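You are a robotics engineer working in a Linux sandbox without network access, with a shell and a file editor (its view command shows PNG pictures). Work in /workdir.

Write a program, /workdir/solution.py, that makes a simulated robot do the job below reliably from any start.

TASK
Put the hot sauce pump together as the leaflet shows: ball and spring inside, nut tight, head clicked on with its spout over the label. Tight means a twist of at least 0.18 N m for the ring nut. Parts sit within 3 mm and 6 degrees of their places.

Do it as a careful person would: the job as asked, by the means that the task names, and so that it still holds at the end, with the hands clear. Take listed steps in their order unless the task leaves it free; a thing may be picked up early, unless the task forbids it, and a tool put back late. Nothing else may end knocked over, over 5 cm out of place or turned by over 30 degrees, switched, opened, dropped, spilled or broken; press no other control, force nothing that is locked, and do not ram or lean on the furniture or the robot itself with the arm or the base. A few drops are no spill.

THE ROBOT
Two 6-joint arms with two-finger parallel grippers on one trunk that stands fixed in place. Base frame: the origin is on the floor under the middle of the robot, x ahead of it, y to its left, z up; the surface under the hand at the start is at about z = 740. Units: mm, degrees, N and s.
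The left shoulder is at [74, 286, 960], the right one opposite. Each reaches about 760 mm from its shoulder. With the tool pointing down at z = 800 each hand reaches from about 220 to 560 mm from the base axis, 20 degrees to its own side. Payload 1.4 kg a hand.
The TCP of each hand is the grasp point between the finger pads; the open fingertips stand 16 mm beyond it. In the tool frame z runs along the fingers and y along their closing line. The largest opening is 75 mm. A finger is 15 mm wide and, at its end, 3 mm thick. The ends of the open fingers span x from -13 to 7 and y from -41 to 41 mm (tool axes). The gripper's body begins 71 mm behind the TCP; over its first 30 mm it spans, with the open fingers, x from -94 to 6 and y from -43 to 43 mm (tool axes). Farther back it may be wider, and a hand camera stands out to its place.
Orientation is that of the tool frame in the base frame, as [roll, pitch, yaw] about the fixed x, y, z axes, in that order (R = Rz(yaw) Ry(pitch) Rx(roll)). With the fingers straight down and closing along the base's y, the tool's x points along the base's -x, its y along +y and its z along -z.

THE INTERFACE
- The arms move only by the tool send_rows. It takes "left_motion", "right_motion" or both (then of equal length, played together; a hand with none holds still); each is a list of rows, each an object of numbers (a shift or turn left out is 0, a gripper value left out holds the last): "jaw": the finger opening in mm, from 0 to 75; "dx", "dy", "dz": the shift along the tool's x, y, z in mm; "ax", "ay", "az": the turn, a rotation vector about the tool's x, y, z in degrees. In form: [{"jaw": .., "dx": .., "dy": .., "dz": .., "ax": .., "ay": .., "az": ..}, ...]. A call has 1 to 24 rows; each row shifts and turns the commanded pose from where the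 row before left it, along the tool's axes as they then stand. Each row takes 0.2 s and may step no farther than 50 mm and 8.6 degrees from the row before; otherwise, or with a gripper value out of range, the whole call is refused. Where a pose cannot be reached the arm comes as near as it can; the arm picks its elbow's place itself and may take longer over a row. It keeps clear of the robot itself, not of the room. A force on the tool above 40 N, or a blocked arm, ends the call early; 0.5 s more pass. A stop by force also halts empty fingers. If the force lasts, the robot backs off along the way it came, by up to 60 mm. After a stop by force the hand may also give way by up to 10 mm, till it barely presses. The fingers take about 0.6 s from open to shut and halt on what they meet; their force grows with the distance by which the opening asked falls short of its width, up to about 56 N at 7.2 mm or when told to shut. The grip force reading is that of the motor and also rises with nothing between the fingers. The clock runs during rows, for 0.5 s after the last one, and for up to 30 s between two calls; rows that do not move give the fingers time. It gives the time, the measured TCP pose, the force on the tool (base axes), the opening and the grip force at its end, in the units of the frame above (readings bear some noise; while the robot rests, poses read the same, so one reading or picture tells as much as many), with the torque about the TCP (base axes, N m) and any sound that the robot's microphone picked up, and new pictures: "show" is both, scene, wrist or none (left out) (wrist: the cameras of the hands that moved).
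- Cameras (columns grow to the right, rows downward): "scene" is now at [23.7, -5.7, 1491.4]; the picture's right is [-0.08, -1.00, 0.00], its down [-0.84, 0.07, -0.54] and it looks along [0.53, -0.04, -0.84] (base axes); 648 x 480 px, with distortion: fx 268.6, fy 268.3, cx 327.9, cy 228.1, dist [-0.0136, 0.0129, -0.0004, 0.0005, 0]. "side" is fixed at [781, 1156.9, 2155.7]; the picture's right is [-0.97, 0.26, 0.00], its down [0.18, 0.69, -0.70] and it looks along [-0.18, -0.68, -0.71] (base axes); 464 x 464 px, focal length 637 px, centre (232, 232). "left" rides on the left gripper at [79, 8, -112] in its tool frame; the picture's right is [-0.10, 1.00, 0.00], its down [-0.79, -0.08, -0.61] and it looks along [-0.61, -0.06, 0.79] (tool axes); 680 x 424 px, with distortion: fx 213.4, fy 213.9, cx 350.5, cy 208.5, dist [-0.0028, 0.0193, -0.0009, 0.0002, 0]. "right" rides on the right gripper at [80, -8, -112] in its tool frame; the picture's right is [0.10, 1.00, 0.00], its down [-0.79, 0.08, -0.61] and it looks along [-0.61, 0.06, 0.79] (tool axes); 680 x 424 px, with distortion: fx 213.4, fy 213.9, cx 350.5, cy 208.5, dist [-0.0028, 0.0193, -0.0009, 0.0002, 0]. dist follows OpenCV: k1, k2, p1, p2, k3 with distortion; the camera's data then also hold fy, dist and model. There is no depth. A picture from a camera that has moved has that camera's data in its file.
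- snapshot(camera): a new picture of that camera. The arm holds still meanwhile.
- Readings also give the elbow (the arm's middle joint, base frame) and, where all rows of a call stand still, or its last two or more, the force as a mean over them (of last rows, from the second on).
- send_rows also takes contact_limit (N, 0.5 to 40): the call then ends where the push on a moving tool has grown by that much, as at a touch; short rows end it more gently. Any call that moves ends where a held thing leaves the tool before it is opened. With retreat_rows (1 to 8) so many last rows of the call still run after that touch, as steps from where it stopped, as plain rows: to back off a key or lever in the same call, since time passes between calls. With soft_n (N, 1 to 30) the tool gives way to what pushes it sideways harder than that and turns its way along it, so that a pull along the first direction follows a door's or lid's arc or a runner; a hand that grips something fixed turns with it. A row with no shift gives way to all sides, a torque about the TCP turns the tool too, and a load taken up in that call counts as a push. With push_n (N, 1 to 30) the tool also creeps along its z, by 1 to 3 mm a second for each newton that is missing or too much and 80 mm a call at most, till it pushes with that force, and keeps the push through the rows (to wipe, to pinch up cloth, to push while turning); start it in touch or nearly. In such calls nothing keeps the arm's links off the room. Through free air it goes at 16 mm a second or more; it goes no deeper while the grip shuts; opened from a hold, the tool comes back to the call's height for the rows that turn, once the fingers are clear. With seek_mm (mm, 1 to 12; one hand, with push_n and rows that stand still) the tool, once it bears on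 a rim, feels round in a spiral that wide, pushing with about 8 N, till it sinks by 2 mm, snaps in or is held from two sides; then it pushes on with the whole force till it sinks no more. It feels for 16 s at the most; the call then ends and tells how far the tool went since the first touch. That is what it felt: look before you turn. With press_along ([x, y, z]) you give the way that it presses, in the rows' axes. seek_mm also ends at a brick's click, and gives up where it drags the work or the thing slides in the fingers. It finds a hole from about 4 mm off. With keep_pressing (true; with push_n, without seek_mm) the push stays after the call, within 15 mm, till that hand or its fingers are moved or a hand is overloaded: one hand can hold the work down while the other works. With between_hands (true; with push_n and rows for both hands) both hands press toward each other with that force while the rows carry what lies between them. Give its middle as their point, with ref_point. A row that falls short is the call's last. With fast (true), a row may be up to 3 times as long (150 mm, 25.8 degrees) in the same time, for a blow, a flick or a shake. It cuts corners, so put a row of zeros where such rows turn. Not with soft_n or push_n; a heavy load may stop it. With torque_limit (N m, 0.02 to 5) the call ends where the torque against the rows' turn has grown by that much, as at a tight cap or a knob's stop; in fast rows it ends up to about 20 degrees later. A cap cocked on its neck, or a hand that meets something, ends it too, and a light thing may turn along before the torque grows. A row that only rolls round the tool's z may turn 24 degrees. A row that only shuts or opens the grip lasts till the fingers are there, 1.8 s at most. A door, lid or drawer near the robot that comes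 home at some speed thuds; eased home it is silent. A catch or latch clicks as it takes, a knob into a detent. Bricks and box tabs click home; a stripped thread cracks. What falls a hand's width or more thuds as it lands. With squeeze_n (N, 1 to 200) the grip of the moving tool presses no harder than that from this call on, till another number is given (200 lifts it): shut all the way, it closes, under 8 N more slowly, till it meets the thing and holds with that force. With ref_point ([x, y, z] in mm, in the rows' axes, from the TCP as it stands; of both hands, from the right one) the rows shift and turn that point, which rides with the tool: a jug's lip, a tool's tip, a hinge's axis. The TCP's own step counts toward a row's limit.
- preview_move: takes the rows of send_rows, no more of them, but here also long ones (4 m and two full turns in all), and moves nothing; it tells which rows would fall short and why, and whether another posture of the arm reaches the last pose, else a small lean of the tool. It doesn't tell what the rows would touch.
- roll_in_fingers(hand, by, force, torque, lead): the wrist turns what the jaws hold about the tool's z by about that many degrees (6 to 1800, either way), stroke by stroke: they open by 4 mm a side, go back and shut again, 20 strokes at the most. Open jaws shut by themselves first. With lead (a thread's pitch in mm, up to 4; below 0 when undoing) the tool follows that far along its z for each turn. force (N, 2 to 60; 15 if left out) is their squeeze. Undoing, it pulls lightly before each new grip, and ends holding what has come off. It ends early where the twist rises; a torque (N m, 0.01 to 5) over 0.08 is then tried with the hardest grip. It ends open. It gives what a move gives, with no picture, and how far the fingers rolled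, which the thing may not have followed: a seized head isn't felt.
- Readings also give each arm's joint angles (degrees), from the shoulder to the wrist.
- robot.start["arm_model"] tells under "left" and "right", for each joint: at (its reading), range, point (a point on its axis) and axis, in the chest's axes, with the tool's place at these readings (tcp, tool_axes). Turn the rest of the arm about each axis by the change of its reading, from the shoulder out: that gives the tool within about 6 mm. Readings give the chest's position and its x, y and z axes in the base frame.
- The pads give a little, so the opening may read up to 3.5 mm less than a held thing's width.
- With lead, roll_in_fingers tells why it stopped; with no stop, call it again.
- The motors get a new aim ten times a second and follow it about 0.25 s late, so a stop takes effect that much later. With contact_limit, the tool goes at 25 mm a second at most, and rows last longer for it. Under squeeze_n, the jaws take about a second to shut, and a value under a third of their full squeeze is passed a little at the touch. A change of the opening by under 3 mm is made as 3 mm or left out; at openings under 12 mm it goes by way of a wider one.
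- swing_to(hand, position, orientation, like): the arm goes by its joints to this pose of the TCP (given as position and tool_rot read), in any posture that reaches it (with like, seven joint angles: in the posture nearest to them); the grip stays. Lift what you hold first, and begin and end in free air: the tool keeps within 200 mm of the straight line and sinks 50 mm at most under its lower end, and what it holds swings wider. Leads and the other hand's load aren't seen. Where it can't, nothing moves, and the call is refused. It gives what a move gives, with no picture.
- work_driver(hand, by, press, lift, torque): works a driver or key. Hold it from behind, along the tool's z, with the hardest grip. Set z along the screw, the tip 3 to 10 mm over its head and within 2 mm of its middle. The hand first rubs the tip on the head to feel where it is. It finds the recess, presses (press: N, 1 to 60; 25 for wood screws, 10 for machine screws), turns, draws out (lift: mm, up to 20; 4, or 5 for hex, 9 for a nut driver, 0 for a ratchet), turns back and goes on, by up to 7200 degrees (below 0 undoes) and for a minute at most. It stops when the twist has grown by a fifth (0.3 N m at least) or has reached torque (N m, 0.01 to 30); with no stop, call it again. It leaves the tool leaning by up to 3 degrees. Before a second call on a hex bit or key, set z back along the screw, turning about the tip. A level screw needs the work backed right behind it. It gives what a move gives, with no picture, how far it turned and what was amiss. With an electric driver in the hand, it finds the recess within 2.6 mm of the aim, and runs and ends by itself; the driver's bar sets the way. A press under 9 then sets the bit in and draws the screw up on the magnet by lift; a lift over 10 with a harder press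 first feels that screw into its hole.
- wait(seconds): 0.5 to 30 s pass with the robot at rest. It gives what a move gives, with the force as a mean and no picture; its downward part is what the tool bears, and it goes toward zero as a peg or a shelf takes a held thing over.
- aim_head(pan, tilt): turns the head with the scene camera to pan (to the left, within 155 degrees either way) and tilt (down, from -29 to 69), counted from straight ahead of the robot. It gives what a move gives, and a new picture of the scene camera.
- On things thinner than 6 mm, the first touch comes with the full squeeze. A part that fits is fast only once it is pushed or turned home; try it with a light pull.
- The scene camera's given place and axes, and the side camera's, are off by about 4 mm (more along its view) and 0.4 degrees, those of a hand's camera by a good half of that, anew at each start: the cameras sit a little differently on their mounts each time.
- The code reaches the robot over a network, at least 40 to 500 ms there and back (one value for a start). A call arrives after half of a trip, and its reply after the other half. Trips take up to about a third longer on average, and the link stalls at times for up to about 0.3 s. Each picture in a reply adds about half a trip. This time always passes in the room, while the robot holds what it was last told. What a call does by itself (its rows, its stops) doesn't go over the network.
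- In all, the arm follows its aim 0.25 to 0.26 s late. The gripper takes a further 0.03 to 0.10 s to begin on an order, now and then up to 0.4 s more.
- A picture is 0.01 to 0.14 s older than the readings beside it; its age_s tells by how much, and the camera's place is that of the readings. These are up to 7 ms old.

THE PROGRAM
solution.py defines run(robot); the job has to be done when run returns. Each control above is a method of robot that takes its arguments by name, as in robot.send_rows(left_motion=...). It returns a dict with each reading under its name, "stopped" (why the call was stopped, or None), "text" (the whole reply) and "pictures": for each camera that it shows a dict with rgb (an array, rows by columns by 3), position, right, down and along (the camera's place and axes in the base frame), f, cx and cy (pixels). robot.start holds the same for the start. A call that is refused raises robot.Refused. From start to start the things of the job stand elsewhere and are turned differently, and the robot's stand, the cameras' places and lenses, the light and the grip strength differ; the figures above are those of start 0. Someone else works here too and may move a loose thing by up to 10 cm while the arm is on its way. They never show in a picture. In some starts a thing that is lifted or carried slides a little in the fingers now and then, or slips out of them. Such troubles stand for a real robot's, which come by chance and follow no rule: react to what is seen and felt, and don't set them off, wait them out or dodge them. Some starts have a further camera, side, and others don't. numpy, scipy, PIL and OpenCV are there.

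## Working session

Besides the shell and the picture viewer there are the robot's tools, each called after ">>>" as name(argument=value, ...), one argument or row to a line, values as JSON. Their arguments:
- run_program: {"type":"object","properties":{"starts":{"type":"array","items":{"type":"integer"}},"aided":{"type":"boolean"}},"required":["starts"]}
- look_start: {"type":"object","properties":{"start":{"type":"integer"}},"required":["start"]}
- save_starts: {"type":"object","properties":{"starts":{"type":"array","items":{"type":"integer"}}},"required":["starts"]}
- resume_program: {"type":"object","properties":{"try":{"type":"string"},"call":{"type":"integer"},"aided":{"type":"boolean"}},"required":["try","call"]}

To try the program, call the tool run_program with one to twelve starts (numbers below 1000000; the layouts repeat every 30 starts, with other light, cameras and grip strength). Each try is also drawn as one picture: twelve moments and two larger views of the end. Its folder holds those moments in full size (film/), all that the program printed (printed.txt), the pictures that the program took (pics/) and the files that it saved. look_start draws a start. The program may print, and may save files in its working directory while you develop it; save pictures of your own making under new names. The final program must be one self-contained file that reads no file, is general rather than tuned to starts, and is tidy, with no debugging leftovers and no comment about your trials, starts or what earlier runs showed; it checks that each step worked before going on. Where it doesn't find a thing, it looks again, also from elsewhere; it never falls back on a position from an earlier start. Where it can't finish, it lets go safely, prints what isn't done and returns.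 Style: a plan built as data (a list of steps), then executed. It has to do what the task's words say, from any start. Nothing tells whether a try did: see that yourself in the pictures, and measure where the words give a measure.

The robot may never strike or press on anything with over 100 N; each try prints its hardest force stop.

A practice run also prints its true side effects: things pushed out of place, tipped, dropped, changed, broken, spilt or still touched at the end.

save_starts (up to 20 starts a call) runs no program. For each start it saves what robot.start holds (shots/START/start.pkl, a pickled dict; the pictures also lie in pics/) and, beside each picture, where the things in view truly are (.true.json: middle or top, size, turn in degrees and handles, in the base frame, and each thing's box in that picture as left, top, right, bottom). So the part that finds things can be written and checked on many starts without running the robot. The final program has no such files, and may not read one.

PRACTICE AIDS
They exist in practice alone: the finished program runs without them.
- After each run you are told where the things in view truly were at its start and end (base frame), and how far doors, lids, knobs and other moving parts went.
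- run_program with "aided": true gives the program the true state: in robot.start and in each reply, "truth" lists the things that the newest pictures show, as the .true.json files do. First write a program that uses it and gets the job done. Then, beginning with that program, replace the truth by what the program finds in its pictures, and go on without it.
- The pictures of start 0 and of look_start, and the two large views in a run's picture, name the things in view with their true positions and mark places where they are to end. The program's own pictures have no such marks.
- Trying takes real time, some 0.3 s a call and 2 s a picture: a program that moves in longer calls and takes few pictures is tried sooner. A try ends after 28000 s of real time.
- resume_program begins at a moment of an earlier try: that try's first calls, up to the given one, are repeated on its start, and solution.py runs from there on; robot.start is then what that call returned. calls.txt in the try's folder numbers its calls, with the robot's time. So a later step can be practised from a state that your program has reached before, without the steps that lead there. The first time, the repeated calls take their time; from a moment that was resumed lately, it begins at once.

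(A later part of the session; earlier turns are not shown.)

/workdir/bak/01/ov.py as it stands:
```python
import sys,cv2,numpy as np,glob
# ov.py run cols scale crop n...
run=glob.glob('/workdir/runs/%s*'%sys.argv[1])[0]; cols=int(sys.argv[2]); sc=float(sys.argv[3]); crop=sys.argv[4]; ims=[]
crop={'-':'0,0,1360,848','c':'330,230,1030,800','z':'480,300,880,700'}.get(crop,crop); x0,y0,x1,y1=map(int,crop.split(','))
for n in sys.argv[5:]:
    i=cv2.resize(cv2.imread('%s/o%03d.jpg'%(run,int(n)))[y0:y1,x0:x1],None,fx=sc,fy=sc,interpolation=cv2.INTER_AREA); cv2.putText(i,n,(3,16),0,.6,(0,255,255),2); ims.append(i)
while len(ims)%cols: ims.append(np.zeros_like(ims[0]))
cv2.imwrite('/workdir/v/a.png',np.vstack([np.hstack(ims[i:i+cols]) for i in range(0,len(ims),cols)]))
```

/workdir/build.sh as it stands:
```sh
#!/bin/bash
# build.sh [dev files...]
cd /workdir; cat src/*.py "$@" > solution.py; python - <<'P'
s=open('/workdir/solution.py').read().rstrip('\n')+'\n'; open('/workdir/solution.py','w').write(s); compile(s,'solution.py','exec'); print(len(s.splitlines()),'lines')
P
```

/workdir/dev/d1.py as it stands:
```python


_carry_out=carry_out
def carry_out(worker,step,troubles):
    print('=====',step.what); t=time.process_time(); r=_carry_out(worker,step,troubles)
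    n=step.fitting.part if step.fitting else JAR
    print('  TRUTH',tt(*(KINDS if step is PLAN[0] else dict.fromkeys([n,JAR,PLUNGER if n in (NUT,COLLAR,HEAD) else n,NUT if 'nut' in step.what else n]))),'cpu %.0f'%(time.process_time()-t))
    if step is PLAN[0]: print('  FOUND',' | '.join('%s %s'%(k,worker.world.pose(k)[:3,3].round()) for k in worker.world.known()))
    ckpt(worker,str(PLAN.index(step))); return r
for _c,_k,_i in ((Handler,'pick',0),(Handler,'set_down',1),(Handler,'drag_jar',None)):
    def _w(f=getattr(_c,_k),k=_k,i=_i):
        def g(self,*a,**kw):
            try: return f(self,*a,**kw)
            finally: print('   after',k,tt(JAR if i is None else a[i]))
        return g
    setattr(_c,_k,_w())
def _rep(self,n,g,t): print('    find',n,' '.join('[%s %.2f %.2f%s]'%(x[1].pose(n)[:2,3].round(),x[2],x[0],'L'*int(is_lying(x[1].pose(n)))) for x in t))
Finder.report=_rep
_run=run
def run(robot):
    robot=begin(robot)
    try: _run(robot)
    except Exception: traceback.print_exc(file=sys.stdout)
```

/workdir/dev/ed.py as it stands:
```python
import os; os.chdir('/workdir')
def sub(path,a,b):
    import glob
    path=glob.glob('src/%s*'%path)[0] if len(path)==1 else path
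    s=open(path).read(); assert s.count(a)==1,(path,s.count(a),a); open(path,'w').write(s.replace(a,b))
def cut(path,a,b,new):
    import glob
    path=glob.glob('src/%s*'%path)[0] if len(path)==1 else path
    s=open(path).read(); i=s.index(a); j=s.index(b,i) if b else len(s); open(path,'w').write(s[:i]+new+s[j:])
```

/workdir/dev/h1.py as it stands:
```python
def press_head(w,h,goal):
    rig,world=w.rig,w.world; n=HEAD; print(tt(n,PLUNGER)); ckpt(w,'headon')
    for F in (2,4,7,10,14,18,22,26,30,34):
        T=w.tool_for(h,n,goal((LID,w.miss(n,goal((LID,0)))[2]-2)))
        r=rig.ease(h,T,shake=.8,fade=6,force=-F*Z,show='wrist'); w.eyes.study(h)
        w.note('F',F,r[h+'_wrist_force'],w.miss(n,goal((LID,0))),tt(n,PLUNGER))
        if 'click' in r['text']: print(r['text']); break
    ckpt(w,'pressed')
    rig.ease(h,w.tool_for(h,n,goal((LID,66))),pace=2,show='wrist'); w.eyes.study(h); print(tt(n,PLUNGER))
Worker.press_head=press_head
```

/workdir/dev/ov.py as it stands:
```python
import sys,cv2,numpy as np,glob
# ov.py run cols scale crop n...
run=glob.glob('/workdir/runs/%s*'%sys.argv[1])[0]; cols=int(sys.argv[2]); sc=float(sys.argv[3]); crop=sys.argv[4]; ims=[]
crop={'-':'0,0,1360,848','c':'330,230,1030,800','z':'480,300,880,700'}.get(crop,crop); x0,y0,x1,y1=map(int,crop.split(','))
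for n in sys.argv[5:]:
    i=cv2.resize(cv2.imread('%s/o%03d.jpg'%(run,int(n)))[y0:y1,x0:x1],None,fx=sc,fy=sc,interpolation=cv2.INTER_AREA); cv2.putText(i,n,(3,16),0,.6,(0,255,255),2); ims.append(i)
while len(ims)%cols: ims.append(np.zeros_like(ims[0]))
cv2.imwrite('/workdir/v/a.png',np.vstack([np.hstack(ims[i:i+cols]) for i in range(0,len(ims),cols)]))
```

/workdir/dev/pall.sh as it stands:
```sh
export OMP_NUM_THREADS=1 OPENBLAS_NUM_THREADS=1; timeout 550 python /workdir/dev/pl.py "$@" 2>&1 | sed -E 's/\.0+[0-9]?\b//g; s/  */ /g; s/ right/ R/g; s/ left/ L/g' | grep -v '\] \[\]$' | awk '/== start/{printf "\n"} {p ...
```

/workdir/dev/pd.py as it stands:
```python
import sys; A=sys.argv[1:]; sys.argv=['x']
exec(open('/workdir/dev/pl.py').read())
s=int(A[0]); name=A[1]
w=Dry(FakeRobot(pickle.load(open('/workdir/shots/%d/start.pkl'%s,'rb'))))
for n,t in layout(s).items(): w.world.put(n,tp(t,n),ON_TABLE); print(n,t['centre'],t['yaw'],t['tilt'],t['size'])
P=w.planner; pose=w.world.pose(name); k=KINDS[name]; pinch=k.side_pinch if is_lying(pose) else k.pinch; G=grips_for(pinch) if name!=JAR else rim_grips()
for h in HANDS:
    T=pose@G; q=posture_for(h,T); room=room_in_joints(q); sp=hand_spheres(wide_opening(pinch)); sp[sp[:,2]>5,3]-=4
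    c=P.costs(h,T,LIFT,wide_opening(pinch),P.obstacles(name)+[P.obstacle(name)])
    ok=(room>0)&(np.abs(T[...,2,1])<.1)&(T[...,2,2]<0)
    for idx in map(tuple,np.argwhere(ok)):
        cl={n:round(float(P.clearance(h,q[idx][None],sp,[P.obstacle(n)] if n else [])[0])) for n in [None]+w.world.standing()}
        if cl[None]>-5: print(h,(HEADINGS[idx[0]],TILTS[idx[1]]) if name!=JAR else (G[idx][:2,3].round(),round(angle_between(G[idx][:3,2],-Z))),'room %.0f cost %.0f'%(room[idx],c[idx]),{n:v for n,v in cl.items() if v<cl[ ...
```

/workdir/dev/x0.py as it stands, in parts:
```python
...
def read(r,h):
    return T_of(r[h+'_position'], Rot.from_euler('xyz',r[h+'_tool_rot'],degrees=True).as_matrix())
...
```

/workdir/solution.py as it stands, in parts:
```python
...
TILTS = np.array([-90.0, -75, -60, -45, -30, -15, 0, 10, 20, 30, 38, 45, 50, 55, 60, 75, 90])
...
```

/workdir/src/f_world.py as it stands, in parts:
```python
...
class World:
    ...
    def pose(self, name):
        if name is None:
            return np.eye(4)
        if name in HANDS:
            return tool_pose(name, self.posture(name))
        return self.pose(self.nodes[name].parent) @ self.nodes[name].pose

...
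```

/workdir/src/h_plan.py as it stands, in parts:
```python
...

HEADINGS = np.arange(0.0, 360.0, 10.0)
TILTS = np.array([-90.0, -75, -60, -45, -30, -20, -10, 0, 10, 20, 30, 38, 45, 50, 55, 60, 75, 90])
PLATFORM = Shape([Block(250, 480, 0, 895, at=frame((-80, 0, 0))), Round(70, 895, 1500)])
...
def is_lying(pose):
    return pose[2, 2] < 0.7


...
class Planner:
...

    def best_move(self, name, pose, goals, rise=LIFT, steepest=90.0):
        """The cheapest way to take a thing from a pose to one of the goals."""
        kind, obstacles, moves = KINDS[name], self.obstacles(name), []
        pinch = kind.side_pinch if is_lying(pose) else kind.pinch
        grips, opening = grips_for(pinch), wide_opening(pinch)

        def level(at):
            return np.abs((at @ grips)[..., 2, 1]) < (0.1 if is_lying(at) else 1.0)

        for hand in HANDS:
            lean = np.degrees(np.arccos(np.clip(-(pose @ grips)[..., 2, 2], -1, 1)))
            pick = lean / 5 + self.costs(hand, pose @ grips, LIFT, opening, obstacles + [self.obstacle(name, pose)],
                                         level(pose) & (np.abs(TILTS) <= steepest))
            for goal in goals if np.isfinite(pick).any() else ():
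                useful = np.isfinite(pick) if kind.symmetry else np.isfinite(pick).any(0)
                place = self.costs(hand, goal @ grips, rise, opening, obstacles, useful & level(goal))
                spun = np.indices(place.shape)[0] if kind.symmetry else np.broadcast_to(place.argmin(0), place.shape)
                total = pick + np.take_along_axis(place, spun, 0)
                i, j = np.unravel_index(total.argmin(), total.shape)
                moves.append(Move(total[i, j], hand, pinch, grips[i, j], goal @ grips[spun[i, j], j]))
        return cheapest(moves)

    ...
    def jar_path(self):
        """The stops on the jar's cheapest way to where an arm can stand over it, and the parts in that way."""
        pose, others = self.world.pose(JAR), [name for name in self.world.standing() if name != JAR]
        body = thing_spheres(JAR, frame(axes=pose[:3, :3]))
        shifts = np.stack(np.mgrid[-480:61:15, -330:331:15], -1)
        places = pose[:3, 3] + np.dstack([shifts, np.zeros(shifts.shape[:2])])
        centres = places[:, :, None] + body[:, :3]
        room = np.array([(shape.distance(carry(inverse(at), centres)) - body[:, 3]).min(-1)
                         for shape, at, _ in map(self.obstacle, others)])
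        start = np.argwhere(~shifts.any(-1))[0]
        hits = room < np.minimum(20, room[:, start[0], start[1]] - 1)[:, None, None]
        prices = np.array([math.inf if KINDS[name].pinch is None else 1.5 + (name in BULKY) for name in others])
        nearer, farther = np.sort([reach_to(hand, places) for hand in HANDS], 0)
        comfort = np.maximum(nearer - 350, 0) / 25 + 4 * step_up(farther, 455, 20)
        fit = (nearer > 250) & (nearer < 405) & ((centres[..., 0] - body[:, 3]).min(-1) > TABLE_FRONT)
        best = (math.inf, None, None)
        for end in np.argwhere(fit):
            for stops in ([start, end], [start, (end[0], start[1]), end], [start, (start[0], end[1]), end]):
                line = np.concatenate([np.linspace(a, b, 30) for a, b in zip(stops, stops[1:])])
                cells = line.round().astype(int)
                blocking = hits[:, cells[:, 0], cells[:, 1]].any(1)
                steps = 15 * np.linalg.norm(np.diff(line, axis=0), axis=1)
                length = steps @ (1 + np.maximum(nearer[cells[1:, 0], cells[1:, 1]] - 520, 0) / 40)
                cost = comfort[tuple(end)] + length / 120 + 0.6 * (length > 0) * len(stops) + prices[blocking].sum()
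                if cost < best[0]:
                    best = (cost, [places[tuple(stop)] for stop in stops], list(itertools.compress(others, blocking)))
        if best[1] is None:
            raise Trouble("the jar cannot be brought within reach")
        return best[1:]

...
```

```bash
cd /workdir && python - <<'E'
exec(open('/workdir/dev/ed.py').read())
sub('h','HEADINGS = np.arange(0.0, 360.0, 10.0)','HEADINGS = np.arange(0.0, 360.0, 5.0)')
sub('h','TILTS = np.array([-90.0, -75, -60, -45, -30, -20, -10, 0, 10, 20, 30, 38, 45, 50, 55, 60, 75, 90])','TILTS = np.r_[-135.0:-60:15, -60:0:10, 0:40:10, 38, 45, 50, 55, 60:136:15]')
sub('h','level(pose) & (np.abs(TILTS) <= steepest))','level(pose) & (np.abs(TILTS) <= steepest) & (lean < 80))')
sub('h','steepest=90.0','steepest=180.0')
sub('h','''        prices = np.array(''','''        crowds = room < np.where([is_lying(self.world.pose(name)) for name in others], 130, 40)[:, None, None]
        prices = np.array(''')
sub('h','''blocking = hits[:, cells[:, 0], cells[:, 1]].any(1)''','''blocking = hits[:, cells[:, 0], cells[:, 1]].any(1) | (crowds[:, end[0], end[1]] & np.isfinite(prices) & cells.std(0).any())''')
E
bash dev/pall.sh 10 12 14 16 24 29;  python dev/pd.py 29 jar | sed 's/np.float64//g'| tail -n +11 | head -30
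```

```text
== start 10 [554. -85.] | P [[554, -85], [299, -55]] ['collar', 'plunger', 'spring'] | relay collar R 17 [280. 90.] 0 | P [[554, -85], [299, -55]] ['plunger', 'spring'] | relay plunger R 48 [ 310. -380.] 105 | P [[554, -85], [299, -55]] ['spring'] | relay spring R 11 [ 340. -210.] 0 | drag R 10 [25. 74.] 15 [299. -55.] | relay plunger R 40 [ 340. -450.] 60 | relay head L 38 [370. 180.] 20 | time 7 |
== start 12 [470. -50.] | P [[470, -50], [305, -50]] ['spring'] | relay spring R 42 [ 340. -430.] 90 | drag R 5 [ 12. -74.] 0 [305. -50.] | relay spring R 41 [ 400. -450.] 50 | relay plunger R 34 [370. 180.] 38 | relay nut R 37 [ 340. -450.] 30 | time 6 |
== start 14 [472. -49.] | drag R 5 [ 12. -74.] 0 [307. -64.] | relay spring R 41 [ 370. -420.] 50 | relay nut R 38 [370. 180.] 38 | time 2 |
== start 16 [545. -61.] | P [[545, -61], [320, 44]] ['lid', 'spring'] | relay lid L 15 [370. 300.] 0 | P [[545, -61], [320, 44]] ['spring'] | relay spring L 29 [250. -90.] 40 | drag R 5 [ 25. -74.] 15 [320. 44.] | time 3 |
== start 24 [572. -94.] | P [[572, -94], [572, 41], [302, 41]] ['lid'] | relay lid L 13 [370. 330.] 0 | drag L 9 [-7. 74.] 45 [572. 41.] | drag L 12 [ 6. 74.] 30 [302. 56.] | relay plunger R 45 [ 310. -410.] 90 | relay plunger R 43 [ 310. -450.] 60 | time 5 |
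== start 29 [719. -1.] | P [[719, -1], [719, 59], [299, 59]] ['lid', 'head', 'barrel', 'ball'] | relay lid L 19 [400. 330.] 30 | P [[719, -1], [719, 59], [299, 59]] ['head', 'barrel', 'ball'] | relay head L 17 [ 310. -180.] 20 | P [[719, -1], [719, 59], [299, 59]] ['barrel', 'ball'] | relay barrel L 12 [310. 210.] 10 | P [[719, -1], [719, 59], [299, 59]] ['ball'] | relay ball L 37 [ 370. -120.] 50 | drag L 17 [14. 74.] 65 [719. 59.] | drag L 24 [-7. 74.] 55 [404. 59.] | drag L 5 [-54. 1.] 0 [299. 59.] | time 5 |
left (array([-39.,  74.]), 55) room 16 cost inf {None: 82, 'jar': -3, 'barrel': 76}
left (array([-40.,  74.]), 65) room 24 cost inf {None: 55, 'jar': -5}
left (array([-40.,  74.]), 75) room 29 cost inf {None: 29, 'jar': -5}
left (array([-29.,  74.]), 55) room 13 cost inf {None: 82, 'jar': 0, 'barrel': 79}
left (array([-29.,  74.]), 65) room 22 cost inf {None: 55, 'jar': -4}
left (array([-29.,  74.]), 75) room 27 cost inf {None: 29, 'jar': -6}
left (array([-18.,  74.]), 55) room 9 cost 18 {None: 82, 'jar': 5}
left (array([-19.,  74.]), 65) room 19 cost inf {None: 55, 'jar': -1}
left (array([-19.,  74.]), 75) room 25 cost inf {None: 29, 'jar': -7}
left (array([-7., 74.]), 55) room 4 cost inf {None: 82, 'jar': 11}
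left (array([-8., 74.]), 65) room 17 cost inf {None: 55, 'lid': 53, 'jar': 2}
left (array([-8., 74.]), 75) room 23 cost inf {None: 29, 'jar': -7}
left (array([ 3., 74.]), 65) room 14 cost 12 {None: 55, 'lid': 53, 'jar': 6}
left (array([ 3., 74.]), 75) room 20 cost inf {None: 29, 'jar': -5}
left (array([14., 74.]), 65) room 10 cost 13 {None: 55, 'lid': 52, 'jar': 11}
left (array([13., 74.]), 75) room 18 cost inf {None: 29, 'jar': 0}
left (array([24., 74.]), 65) room 5 cost inf {None: 55, 'lid': 52, 'jar': 15}
left (array([24., 74.]), 75) room 15 cost inf {None: 29, 'jar': 0}
right (array([-40.,  74.]), 65) room 3 cost inf {None: 55, 'jar': -5}
right (array([-40.,  74.]), 75) room 14 cost inf {None: 29, 'jar': -5}
right (array([-29.,  74.]), 75) room 10 cost inf {None: 29, 'jar': -6}
right (array([-19.,  74.]), 75) room 5 cost inf {None: 29, 'jar': -7}
right (array([-39., -74.]), 55) room 17 cost inf {None: 82, 'board': 56, 'jar': -3}
right (array([-40., -74.]), 65) room 25 cost inf {None: 55, 'board': 29, 'jar': -5}
right (array([-40., -74.]), 75) room 30 cost inf {None: 29, 'board': 3, 'jar': -5}
right (array([-29., -74.]), 55) room 13 cost inf {None: 82, 'board': 50, 'jar': 0}
right (array([-29., -74.]), 65) room 22 cost inf {None: 55, 'board': 29, 'jar': -4}
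right (array([-29., -74.]), 75) room 27 cost inf {None: 29, 'board': 5, 'jar': -6}
right (array([-18., -74.]), 55) room 9 cost 16 {None: 82, 'board': 45, 'jar': 5}
right (array([-19., -74.]), 65) room 20 cost inf {None: 55, 'board': 21, 'jar': -1}
```

```bash
cd /workdir && ./build.sh dev/hook.py dev/d1.py dev/h1.py
```

```text
2187 lines
```

>>> run_program(
  starts=[0,4],
  aided=true,
)

```text
start 0: the program ran to its end; ended at 884 s after 280 calls; force stops 0; side effects: sp lid is still touched; sp spring is still touched; picture: runs/019_start0/film.png
truly, at the start (base frame, mm): steel sauce jar middle [456.0, -98.0, 796.0], turned -112.0 degrees; pump lid middle [542.0, 109.0, 755.0], turned -93.0 degrees; pump barrel middle [659.0, -187.0, 792.0], turned -21.0 degrees; pump spring middle [558.0, -310.0, 774.0], turned -128.0 degrees; pump plunger middle [664.0, -69.0, 780.0], turned -120.0 degrees; portion collar middle [360.0, 44.0, 747.0], turned -41.0 degrees; ring nut middle [320.0, -330.0, 750.0], turned 137.0 degrees; spout head middle [432.0, 227.0, 754.0], turned -85.0 degrees; drying board middle [536.0, -291.0, 762.0], turned -99.0 degrees
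truly, at the end (base frame, mm): steel sauce jar middle [325.0, -63.0, 796.0], turned -113.0 degrees; pump lid middle [324.0, -63.0, 860.0], turned -113.0 degrees; pump barrel middle [325.0, -63.0, 826.0], turned -32.0 degrees; valve ball middle [324.0, -63.0, 793.0], turned 130.0 degrees; pump spring middle [353.0, -28.0, 871.0], turned -62.0 degrees; pump plunger middle [664.0, -69.0, 780.0], turned -120.0 degrees; portion collar middle [360.0, 44.0, 747.0], turned -41.0 degrees; ring nut middle [320.0, -330.0, 750.0], turned 137.0 degrees; spout head middle [432.0, 227.0, 754.0], turned -85.0 degrees; drying board middle [536.0, -291.0, 762.0], turned -99.0 degrees

start 4: the program ran to its end; ended at 561 s after 204 calls; force stops 0; side effects: sp spring is still touched; picture: runs/019_start4/film.png
truly, at the start (base frame, mm): steel sauce jar middle [346.0, -123.0, 796.0], turned 90.0 degrees; pump lid middle [429.0, 75.0, 755.0], turned -80.0 degrees; pump barrel middle [603.0, 16.0, 792.0], turned 9.0 degrees; valve ball middle [354.0, -239.0, 747.0], turned 27.0 degrees; pump spring middle [592.0, -144.0, 760.0], turned 52.0 degrees; pump plunger middle [399.0, -29.0, 780.0], turned 169.0 degrees; portion collar middle [506.0, -52.0, 747.0], turned -179.0 degrees; ring nut middle [423.0, -511.0, 750.0], turned 74.0 degrees; spout head middle [583.0, 296.0, 754.0], turned 8.0 degrees; drying board middle [470.0, -280.0, 762.0], turned -90.0 degrees
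truly, at the end (base frame, mm): steel sauce jar middle [346.0, -123.0, 796.0], turned 90.0 degrees; pump lid middle [345.0, -124.0, 860.0], turned -90.0 degrees; pump barrel middle [345.0, -123.0, 826.0], turned -67.0 degrees; pump spring middle [344.0, -124.0, 904.0], turned 66.0 degrees; pump plunger middle [399.0, -29.0, 780.0], turned 169.0 degrees; portion collar middle [506.0, -52.0, 747.0], turned -179.0 degrees; ring nut middle [423.0, -511.0, 750.0], turned 74.0 degrees; spout head middle [583.0, 296.0, 754.0], turned 8.0 degrees; drying board middle [470.0, -280.0, 762.0], turned -90.0 degrees
```

```bash
cd /workdir && cat > dev/lg.sh <<'E'
# lg.sh run start [from-regex] [to-regex]
f=$(ls -d /workdir/runs/$1_start$2)/out.txt
sed -n "/${3:-.}/,/${4:-ZZZZ}/p" $f | sed -E 's/  +/ /g; s/\[ /[/g' | grep -v '^CKPT' | cut -c1-${W:-200}
E
bash dev/lg.sh 019 0 . 'put the spring' | grep -v '^ pic' | head -150
```

```text
===== find the parts
 find lid [[537. 101.] 0.58 0.63] [[551. 100.] 0.45 0.31] [[538. 114.] 0.42 0.26] [[562. 120.] 0.41 0.27]
 find board [[517. -308.] 0.75 0.40] [[517. -309.] 0.75 0.54] [[517. -327.] 0.55 0.17] [[517. -327.] 0.55 0.15]
 find jar [[444. -112.] 0.62 0.64]
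 [22 57s] label vote -0.509266871999036
 find nut [[299. -341.] 0.68 0.68]
 find head [[469. 219.] 0.72 0.69]
 find collar [[350. 35.] 0.71 0.56] [[340. 35.] 0.69 0.36L] [[353. 35.] 0.69 0.36L] [[346. 40.] 0.67 0.36L]
 find barrel [[647. -205.] 0.49 0.64] [[733. -627.] 0.32 0.12] [[613. -365.] 0.40 0.21L] [[715. -52.] 0.39 0.17L] [[523. -316.] 0.39 0.16L]
 find plunger [[653. -86.] 0.56 0.59] [[553. -331.] 0.38 0.23] [[673. -698.] 0.46 0.18L] [[673. -620.] 0.46 0.29L] [[642. -93.] 0.44 0.26L]
 find spring [[541. -327.] 0.66 0.51] [[530. -325.] 0.70 0.35L] [[570. -326.] 0.70 0.33L] [[531. -331.] 0.63 0.30L]
 find ball [[625. -362.] 0.84 0.47]
 TRUTH lid [542, 109] z[740, 770] yaw-93.0 tilt0 | board [536, -291] z[740, 784] yaw-99.0 tilt0 | jar [456, -98] z[740, 853] yaw-112.0 tilt0 | nut [320, -330] z[740, 761] yaw137.0 tilt0 | head [432, 2
 FOUND lid [535. 96. 740.] | board [518. -307. 740.] | jar [443. -110. 740.] | leaflet [775. -105. 740.] | nut [299. -342. 740.] | head [469. 219. 740.] | collar [350. 36. 740.] | barrel [647. -205. 7
===== bring the jar within reach
 [22 57s] jar path [[443.1082936416893, -110.19620310201037], [308.1082936416893, -65.19620310201037]] []
 [22 57s] drag right 4.178501480808741 [12.03 -73.5 110. ] 0.0 [308.11 -65.2 ]
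 [28 92s] pick miss [-1.21 -0.2 -1.41]
 [30 96s] grip 3.8 55.8
 [31 99s] dragged [-7.14 -0.78 -0.6 -0.07 1.04 -0.42] [-5.7 1.87 2. ] [11.5, 0.3, 0.3]
 [32 102s] dragged [-8.9 0.98 -0.7 0.1 1.41 0.48] [-7.13 1.72 2. ] [11.6, 0.4, 0.2]
 [33 105s] dragged [-2.07 0.32 -1.92 0.04 -0.27 1.19] [-8.91 1.91 2. ] [12.1, 0.2, 0.1]
 [34 108s] dragged [-0.98 -0.13 -2.44 0.06 -0.33 0.79] [-9.32 1.98 2. ] [10.8, 0.1, -0.6]
 [35 110s] dragged [-1.12 -0.07 -2.44 0.05 -0.33 0.59] [-9.52 1.95 2. ] [10.4, -0.4, -1.3]
 after drag_jar jar [325, -63] z[740, 853] yaw-113.0 tilt0
 [39 120s] jar path [[311.99055737128157, -69.7506550624718], [311.99055737128157, -69.7506550624718]] []
 TRUTH jar [325, -63] z[740, 853] yaw-113.0 tilt0 cpu 2
===== put the lid on the jar
 [39 120s] fit lid left 16.970162476940487 20.0
 [47 146s] pick miss [-1.13 -1.05 -0.89]
 [49 149s] grip 40.9 55.6
 after pick lid [539, 110] z[767, 801] yaw-94.0 tilt1
 [54 167s] align [-1.93 0.23 -2.26 0.33 0.46 0.12]
 [55 172s] align [-0.24 1.14 -0.8 0.23 0.25 -0.04]
 [56 176s] align [-0.59 1.14 -1.02 0.37 0.21 0.12]
 [57 180s] align [-0.7 0.83 -1.43 0.33 0.28 -0. ]
 [58 185s] lowered [-1.07 -1.39 4.45 -0.05 0.01 -0.23]
 [61 193s] seated True [0.06 -0.19 1.17 0.11 0.58 -0.01]
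 TRUTH lid [324, -63] z[845, 875] yaw-113.0 tilt0 | jar [325, -63] z[740, 853] yaw-113.0 tilt0 cpu 2
===== put the barrel into the lid
 [61 193s] relay barrel right 32.978666148717146 [370. -240.] 38.0
 [69 220s] pick miss [-2.05 -0.4 -0.94]
 [70 224s] pick miss [0.63 -0.4 -0.21]
 [72 228s] grip 37.8 34.2
 after pick barrel [653, -189] z[765, 870] yaw-21.0 tilt1
 [78 248s] set down [-0.07 1.99 0.78 -0.03 -0.06 0.57]
 after set_down barrel [379, -227] z[740, 844] yaw-18.0 tilt0
 [81 256s] fit barrel right 14.524880774876932 10.0
 [87 273s] pick miss [-0.35 -0.32 -0.7 ]
 [89 278s] grip 37.8 33.8
 after pick barrel [378, -227] z[775, 879] yaw-18.0 tilt0
 [94 295s] align [-1.41 -0.25 -2.17 -0.33 0.27 0.01]
 [95 299s] align [-1. -0.31 -1.94 -0.35 0.28 0.16]
 [96 304s] lowered [-0.11 -0.01 -1.17 0.11 -0.03 0.01]
 [97 308s] lowered [-0.6 -0.22 0.34 0.13 -0.13 -0.15]
 [98 312s] lowered [0.47 0.9 0.2 0.06 0.04 -0.05]
 [99 317s] lowered [0.95 1.25 0.3 0.24 -0.24 0.12]
 [100 322s] lowered [0.83 1.26 0.18 0.51 -0.23 -0.09]
 [101 328s] lowered [0.81 1.66 0.2 0.61 -0.25 0.02]
 [104 335s] seated True [-0.06 0.06 1.69 0.24 -0.63 -0. ]
 TRUTH barrel [324, -63] z[774, 878] yaw12.0 tilt0 | jar [325, -63] z[740, 853] yaw-113.0 tilt0 cpu 7
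===== drop the ball into the barrel
 [104 335s] fit ball right 24.75409080952916 20.0
 [110 355s] pick miss [4.29 -1.89 4. ]
 [111 360s] pick miss [-0.38 -0.6 2.69]
 [112 365s] pick miss [0.36 -3.18 0.85]
 [114 370s] grip 12.2 20.2
 shifted ball 0.31->0.51 [-0.13 4.41 1.1 -3.6 -0.83 0.51]
 after pick ball [642, -346] z[774, 790] yaw-3.0 tilt7
 SOUND ['heard: thud']
 STOPPED send_rows stopped in row 15 (right hand): the held thing left the tool; the commanded pose is now the measured one
drop the ball into the barrel: the right arm stopped: stopped in row 15 (right hand): the held thing left the tool; the commanded pose is now the measured one
 shifted barrel 0.46->0.71 [-1.18 -0.63 1.66 -1.25 -0.36 -0.3 ]
 find ball [[522. -97.] 0.86 0.52]
 [132 423s] fit ball right 16.06612652174072 10.0
 [138 443s] pick miss [0.83 0.91 -0.01]
 [140 449s] grip 12.6 18.1
 after pick ball [531, -83] z[768, 787] yaw-97.0 tilt110
 shifted ball 0.37->0.58 [-0.38 1.58 -1.02 -0.33 0.19 -0.33]
 shifted ball 0.51->0.70 [0.41 -0.14 -1.07 -0.16 -0.17 0.24]
 [145 466s] align [-2.76 -0.87 0.46 -0.8 0.8 -0.03]
 [146 470s] align [0.31 1.53 -1.38 0.09 -0.22 0.19]
 [149 478s] seated False [0.07 0.05 0. 0.03 -0.05 0.26]
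 TRUTH ball [325, -65] z[781, 805] yaw-90.0 tilt72 | jar [325, -63] z[740, 853] yaw-113.0 tilt0 cpu 7
===== put the spring into the barrel
 [152 485s] fit spring right 13.375052868515127 9.999999999999998
 after pick spring [544, -249] z[754, 794] yaw-128.0 tilt0
put the spring into the barrel: the spring is not where it was
 find spring [[528. -265.] 0.76 0.63] [[534. -266.] 0.73 0.22L] [[558. -268.] 0.73 0.34L] [[523. -278.] 0.60 0.27L]
 [168 526s] fit spring right 13.27305738469089 9.999999999999998
 [174 546s] pick miss [-1.99 -0.76 -1.57]
 [175 551s] pick miss [-0.24 -0.8 -0.82]
 [177 555s] grip 22.8 25.9
 after pick spring [544, -249] z[788, 828] yaw-129.0 tilt0
put the spring into the barrel: the spring has slid in the fingers
 [192 596s] set down [0.06 1.86 4.16 0.51 -0.22 -0.13]
 [193 599s] set down [0.3 1.77 4.33 0.66 -0.5 0. ]
 [194 602s] set down [0.6 1.73 4.58 0.87 -0.48 0.78]
 [195 606s] set down [0.74 1.87 4.78 0.53 0.04 -0.53]
 after set_down spring [386, -226] z[740, 780] yaw-124.0 tilt0
 [198 613s] fit spring right 12.349290188725558 0.0
 [204 630s] pick miss [-0.63 -0.14 -1.23]
 [206 634s] grip 22.8 26.9
 after pick spring [385, -226] z[773, 814] yaw-129.0 tilt1
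 shifted spring 0.03->0.51 [1.41 -6.59 -2.14 -6.21 -1.23 0.86]
 [213 655s] align [-12.61 -11.4 24.16 3.93 -4.68 -0.44]
 shifted spring 0.03->0.81 [-2.85 -5.88 -10.08 1.69 -0.68 -10.2 ]
 [214 660s] align [-2.5 -7.6 18.72 -3.44 -3.74 8.87]
 shifted spring 0.25->0.79 [0.11 0.91 -10.54 1.65 -0.23 0.96]
 [215 666s] align [-0.45 -5.62 9.7 -0.09 0.14 0.24]
 [216 671s] align [-0.12 -4.48 6.15 -0.54 0.38 -1.5 ]
 [217 675s] align [-0.16 -5.18 6.93 -1.34 0.56 0.52]
 [218 680s] align [-0.88 -5.31 7.08 -1.32 0.63 -0.49]
 [219 684s] align [-1.17 -5.66 6.97 -1.18 0.71 -0.08]
 [220 689s] align [-1.31 -5.8 7.35 -1.29 0.71 -0.16]
 [221 693s] lowered [-1.83 -6.02 19.33 -0.58 0.24 -0.37]
 [223 704s] align [-2.01 -6.06 7.52 -1.19 0.9 -0.31]
 [224 708s] align [-2.11 -6.27 7.29 -1.09 0.58 -0.09]
 [225 713s] align [-2.26 -6.2 7.2 -1.05 0.57 -0.05]
 [226 717s] align [-2.43 -6.25 7.35 -1.01 0.54 0.01]
 [227 722s] align [-2.41 -6.11 7.36 -1.03 0.73 -0.06]
 [228 726s] align [-2.29 -6.68 7.49 -0.81 0.73 0.03]
 [229 731s] align [-2.85 -6.09 7.21 -1.09 0.41 0.23]
 [230 735s] align [-2.92 -5.68 7.51 -1.29 0.51 0.11]
 [231 740s] lowered [-3.14 -5.55 19.81 -0.94 0.25 0.13]
 [233 750s] align [-2.76 -5.52 8.07 -1.28 0.92 0.36]
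 [234 754s] align [-2.98 -5.48 7.8 -1.07 0.76 0.25]
 [235 759s] align [-3.13 -5.28 7.81 -1.08 0.76 0.21]
 [236 763s] align [-3.2 -5.16 7.92 -1.09 0.77 0.22]
 [237 768s] align [-3.79 -4.67 7.62 -0.94 0.51 0.11]
 [238 772s] align [-3.72 -4.62 7.86 -1. 0.77 0.18]
 [239 777s] align [-3.52 -5. 7.92 -0.86 0.73 0.13]
 [240 781s] align [-4.01 -4.45 7.88 -0.98 0.74 0.15]
 [241 786s] lowered [-4.06 -5.06 20. -0.37 0.43 0.06]
 [243 796s] align [-4.59 -4.15 7.79 -0.96 0.76 0.15]
 [244 801s] align [-4.71 -4.06 7.7 -0.85 0.75 0.11]
 [245 805s] align [-4.17 -4.41 8.23 -0.84 1.05 0.11]
 [246 810s] align [-4.39 -4.55 7.91 -0.55 0.86 0.06]
 [247 814s] align [-4.31 -4.28 8.09 -0.84 1.01 0.07]
 [248 819s] align [-4.36 -4.23 8.29 -0.79 1.15 0.04]
 [249 823s] align [-4.71 -3.67 8.14 -0.88 0.91 -0.04]
 [250 828s] align [-4.53 -4.12 8.04 -0.74 0.99 0.03]
 [251 832s] lowered [-5.03 -3.58 19.88 -0.29 0.39 0.08]
put the spring into the barrel: the spring does not go in
put the spring into the barrel: there is no place to put the spring down
put the spring into the barrel: there is no place to put the spring down
put the spring into the barrel: there is no place to put the spring down
 TRUTH spring [354, -29] z[854, 888] yaw-62.0 tilt88 | jar [325, -63] z[740, 853] yaw-113.0 tilt0 cpu 24
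Not done: put the spring into the barrel; put the plunger into the barrel; set the ring nut on the neck; tighten the ring nut; put the portion collar over the rod; click the head on, spout over the la
===== take the hands away
```

```bash
cd /workdir && bash dev/lg.sh 019 0 'put the spring' | head -70
```

```text
===== put the spring into the barrel
 [152 485s] fit spring right 13.375052868515127 9.999999999999998
 pic 72 r board 0.67 plunger 0.63 spring 0.03
 pic 73 r board 0.71 plunger 0.63 spring 0.02
 pic 74 r board 0.70 plunger 0.66 spring 0.04
 after pick spring [544, -249] z[754, 794] yaw-128.0 tilt0
put the spring into the barrel: the spring is not where it was
 pic 75 r board 0.69 plunger 0.63
 pic 76 r board 0.54
 pic 77 r board 0.59
 pic 78 r board 0.61 nut 0.65 plunger 0.64
 pic 79 r board 0.68
 pic 80 r board 0.65
 find spring [[528. -265.] 0.76 0.63] [[534. -266.] 0.73 0.22L] [[558. -268.] 0.73 0.34L] [[523. -278.] 0.60 0.27L]
 [168 526s] fit spring right 13.27305738469089 9.999999999999998
 pic 81 r board 0.65 plunger 0.72 spring 0.69
 pic 82 r board 0.64 plunger 0.79 spring 0.69
 pic 83 r board 0.61 plunger 0.67 spring 0.53
 [174 546s] pick miss [-1.99 -0.76 -1.57]
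 pic 84 r board 0.60 plunger 0.70 spring 0.58
 [175 551s] pick miss [-0.24 -0.8 -0.82]
 [177 555s] grip 22.8 25.9
 pic 85 r board 0.73 plunger 0.66 spring 0.63
 after pick spring [544, -249] z[788, 828] yaw-129.0 tilt0
 pic 86 r lid 0.64 barrel 0.84 spring 0.32
 pic 87 r lid 0.61 barrel 0.84 spring 0.42
 pic 88 r lid 0.66 board 0.54 barrel 0.87 spring 0.34
 pic 89 r lid 0.67 board 0.54 barrel 0.86 spring 0.30
put the spring into the barrel: the spring has slid in the fingers
 pic 90 r lid 0.94 board 0.63 jar 0.69 nut 0.59 spring 0.58
 pic 91 r board 0.59 jar 0.72 nut 0.59 spring 0.41
 pic 92 r board 0.61 jar 0.71 nut 0.53 spring 0.46
 [192 596s] set down [0.06 1.86 4.16 0.51 -0.22 -0.13]
 pic 93 r board 0.61 jar 0.65 nut 0.54 spring 0.47
 [193 599s] set down [0.3 1.77 4.33 0.66 -0.5 0. ]
 pic 94 r board 0.59 jar 0.65 nut 0.56 spring 0.43
 [194 602s] set down [0.6 1.73 4.58 0.87 -0.48 0.78]
 pic 95 r board 0.59 jar 0.70 nut 0.60 spring 0.45
 [195 606s] set down [0.74 1.87 4.78 0.53 0.04 -0.53]
 pic 96 r lid 0.93 board 0.53 jar 0.71 nut 0.63 spring 0.53
 after set_down spring [386, -226] z[740, 780] yaw-124.0 tilt0
 [198 613s] fit spring right 12.349290188725558 0.0
 pic 97 r lid 0.94 board 0.55 nut 0.57 spring 0.55
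 pic 98 r lid 0.94 board 0.57 jar 0.80 nut 0.57 spring 0.53
 pic 99 r board 0.58 jar 0.73 nut 0.57 spring 0.49
 [204 630s] pick miss [-0.63 -0.14 -1.23]
 [206 634s] grip 22.8 26.9
 pic 100 r lid 0.93 board 0.58 jar 0.70 nut 0.56 spring 0.50
 after pick spring [385, -226] z[773, 814] yaw-129.0 tilt1
 pic 101 r lid 0.63 barrel 0.90 spring 0.36
 pic 102 r lid 0.64 barrel 0.90 spring 0.45
 shifted spring 0.03->0.51 [1.41 -6.59 -2.14 -6.21 -1.23 0.86]
 pic 103 r lid 0.77 barrel 0.96 spring 0.51
 [213 655s] align [-12.61 -11.4 24.16 3.93 -4.68 -0.44]
 shifted spring 0.03->0.81 [-2.85 -5.88 -10.08 1.69 -0.68 -10.2 ]
 pic 104 r lid 0.84 board 0.56 collar 0.54 barrel 0.84 spring 0.81
 [214 660s] align [-2.5 -7.6 18.72 -3.44 -3.74 8.87]
 shifted spring 0.25->0.79 [0.11 0.91 -10.54 1.65 -0.23 0.96]
 pic 105 r lid 0.88 board 0.57 collar 0.51 barrel 0.72 spring 0.79
 [215 666s] align [-0.45 -5.62 9.7 -0.09 0.14 0.24]
 pic 106 r lid 0.85 board 0.59 collar 0.51 barrel 0.98 spring 0.82
 [216 671s] align [-0.12 -4.48 6.15 -0.54 0.38 -1.5 ]
 pic 107 r lid 0.76 board 0.59 collar 0.54 spring 0.81
 [217 675s] align [-0.16 -5.18 6.93 -1.34 0.56 0.52]
 pic 108 r lid 0.74 board 0.59 collar 0.47 barrel 0.98 spring 0.81
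 [218 680s] align [-0.88 -5.31 7.08 -1.32 0.63 -0.49]
 pic 109 r lid 0.78 board 0.60 collar 0.52 spring 0.81
 [219 684s] align [-1.17 -5.66 6.97 -1.18 0.71 -0.08]
 pic 110 r lid 0.73 board 0.58 collar 0.47 barrel 0.98 spring 0.81
 [220 689s] align [-1.31 -5.8 7.35 -1.29 0.71 -0.16]
```

```bash
cd /workdir && ls runs/019_start0/o0[67]*.jpg | tail -15 | head -4; sed -i "s#glob.glob('/workdir/runs/%s\*'%sys.argv\[1\])\[0\]#'/workdir/runs/%s_start%s'%tuple(sys.argv[1].split(':'))#" dev/ov.py; sed -i "s#def rundir(r): .*#def rundir(r): return '/workdir/runs/%s_start%s'%tuple(r.split(':'))#" dev/base.py; python dev/ov.py 019:0 4 1.0 520,330,900,780 85 86 87 89 92 100 101 102 103 104 106 71
```

```text
runs/019_start0/o065.jpg
runs/019_start0/o066.jpg
runs/019_start0/o067.jpg
runs/019_start0/o068.jpg
```

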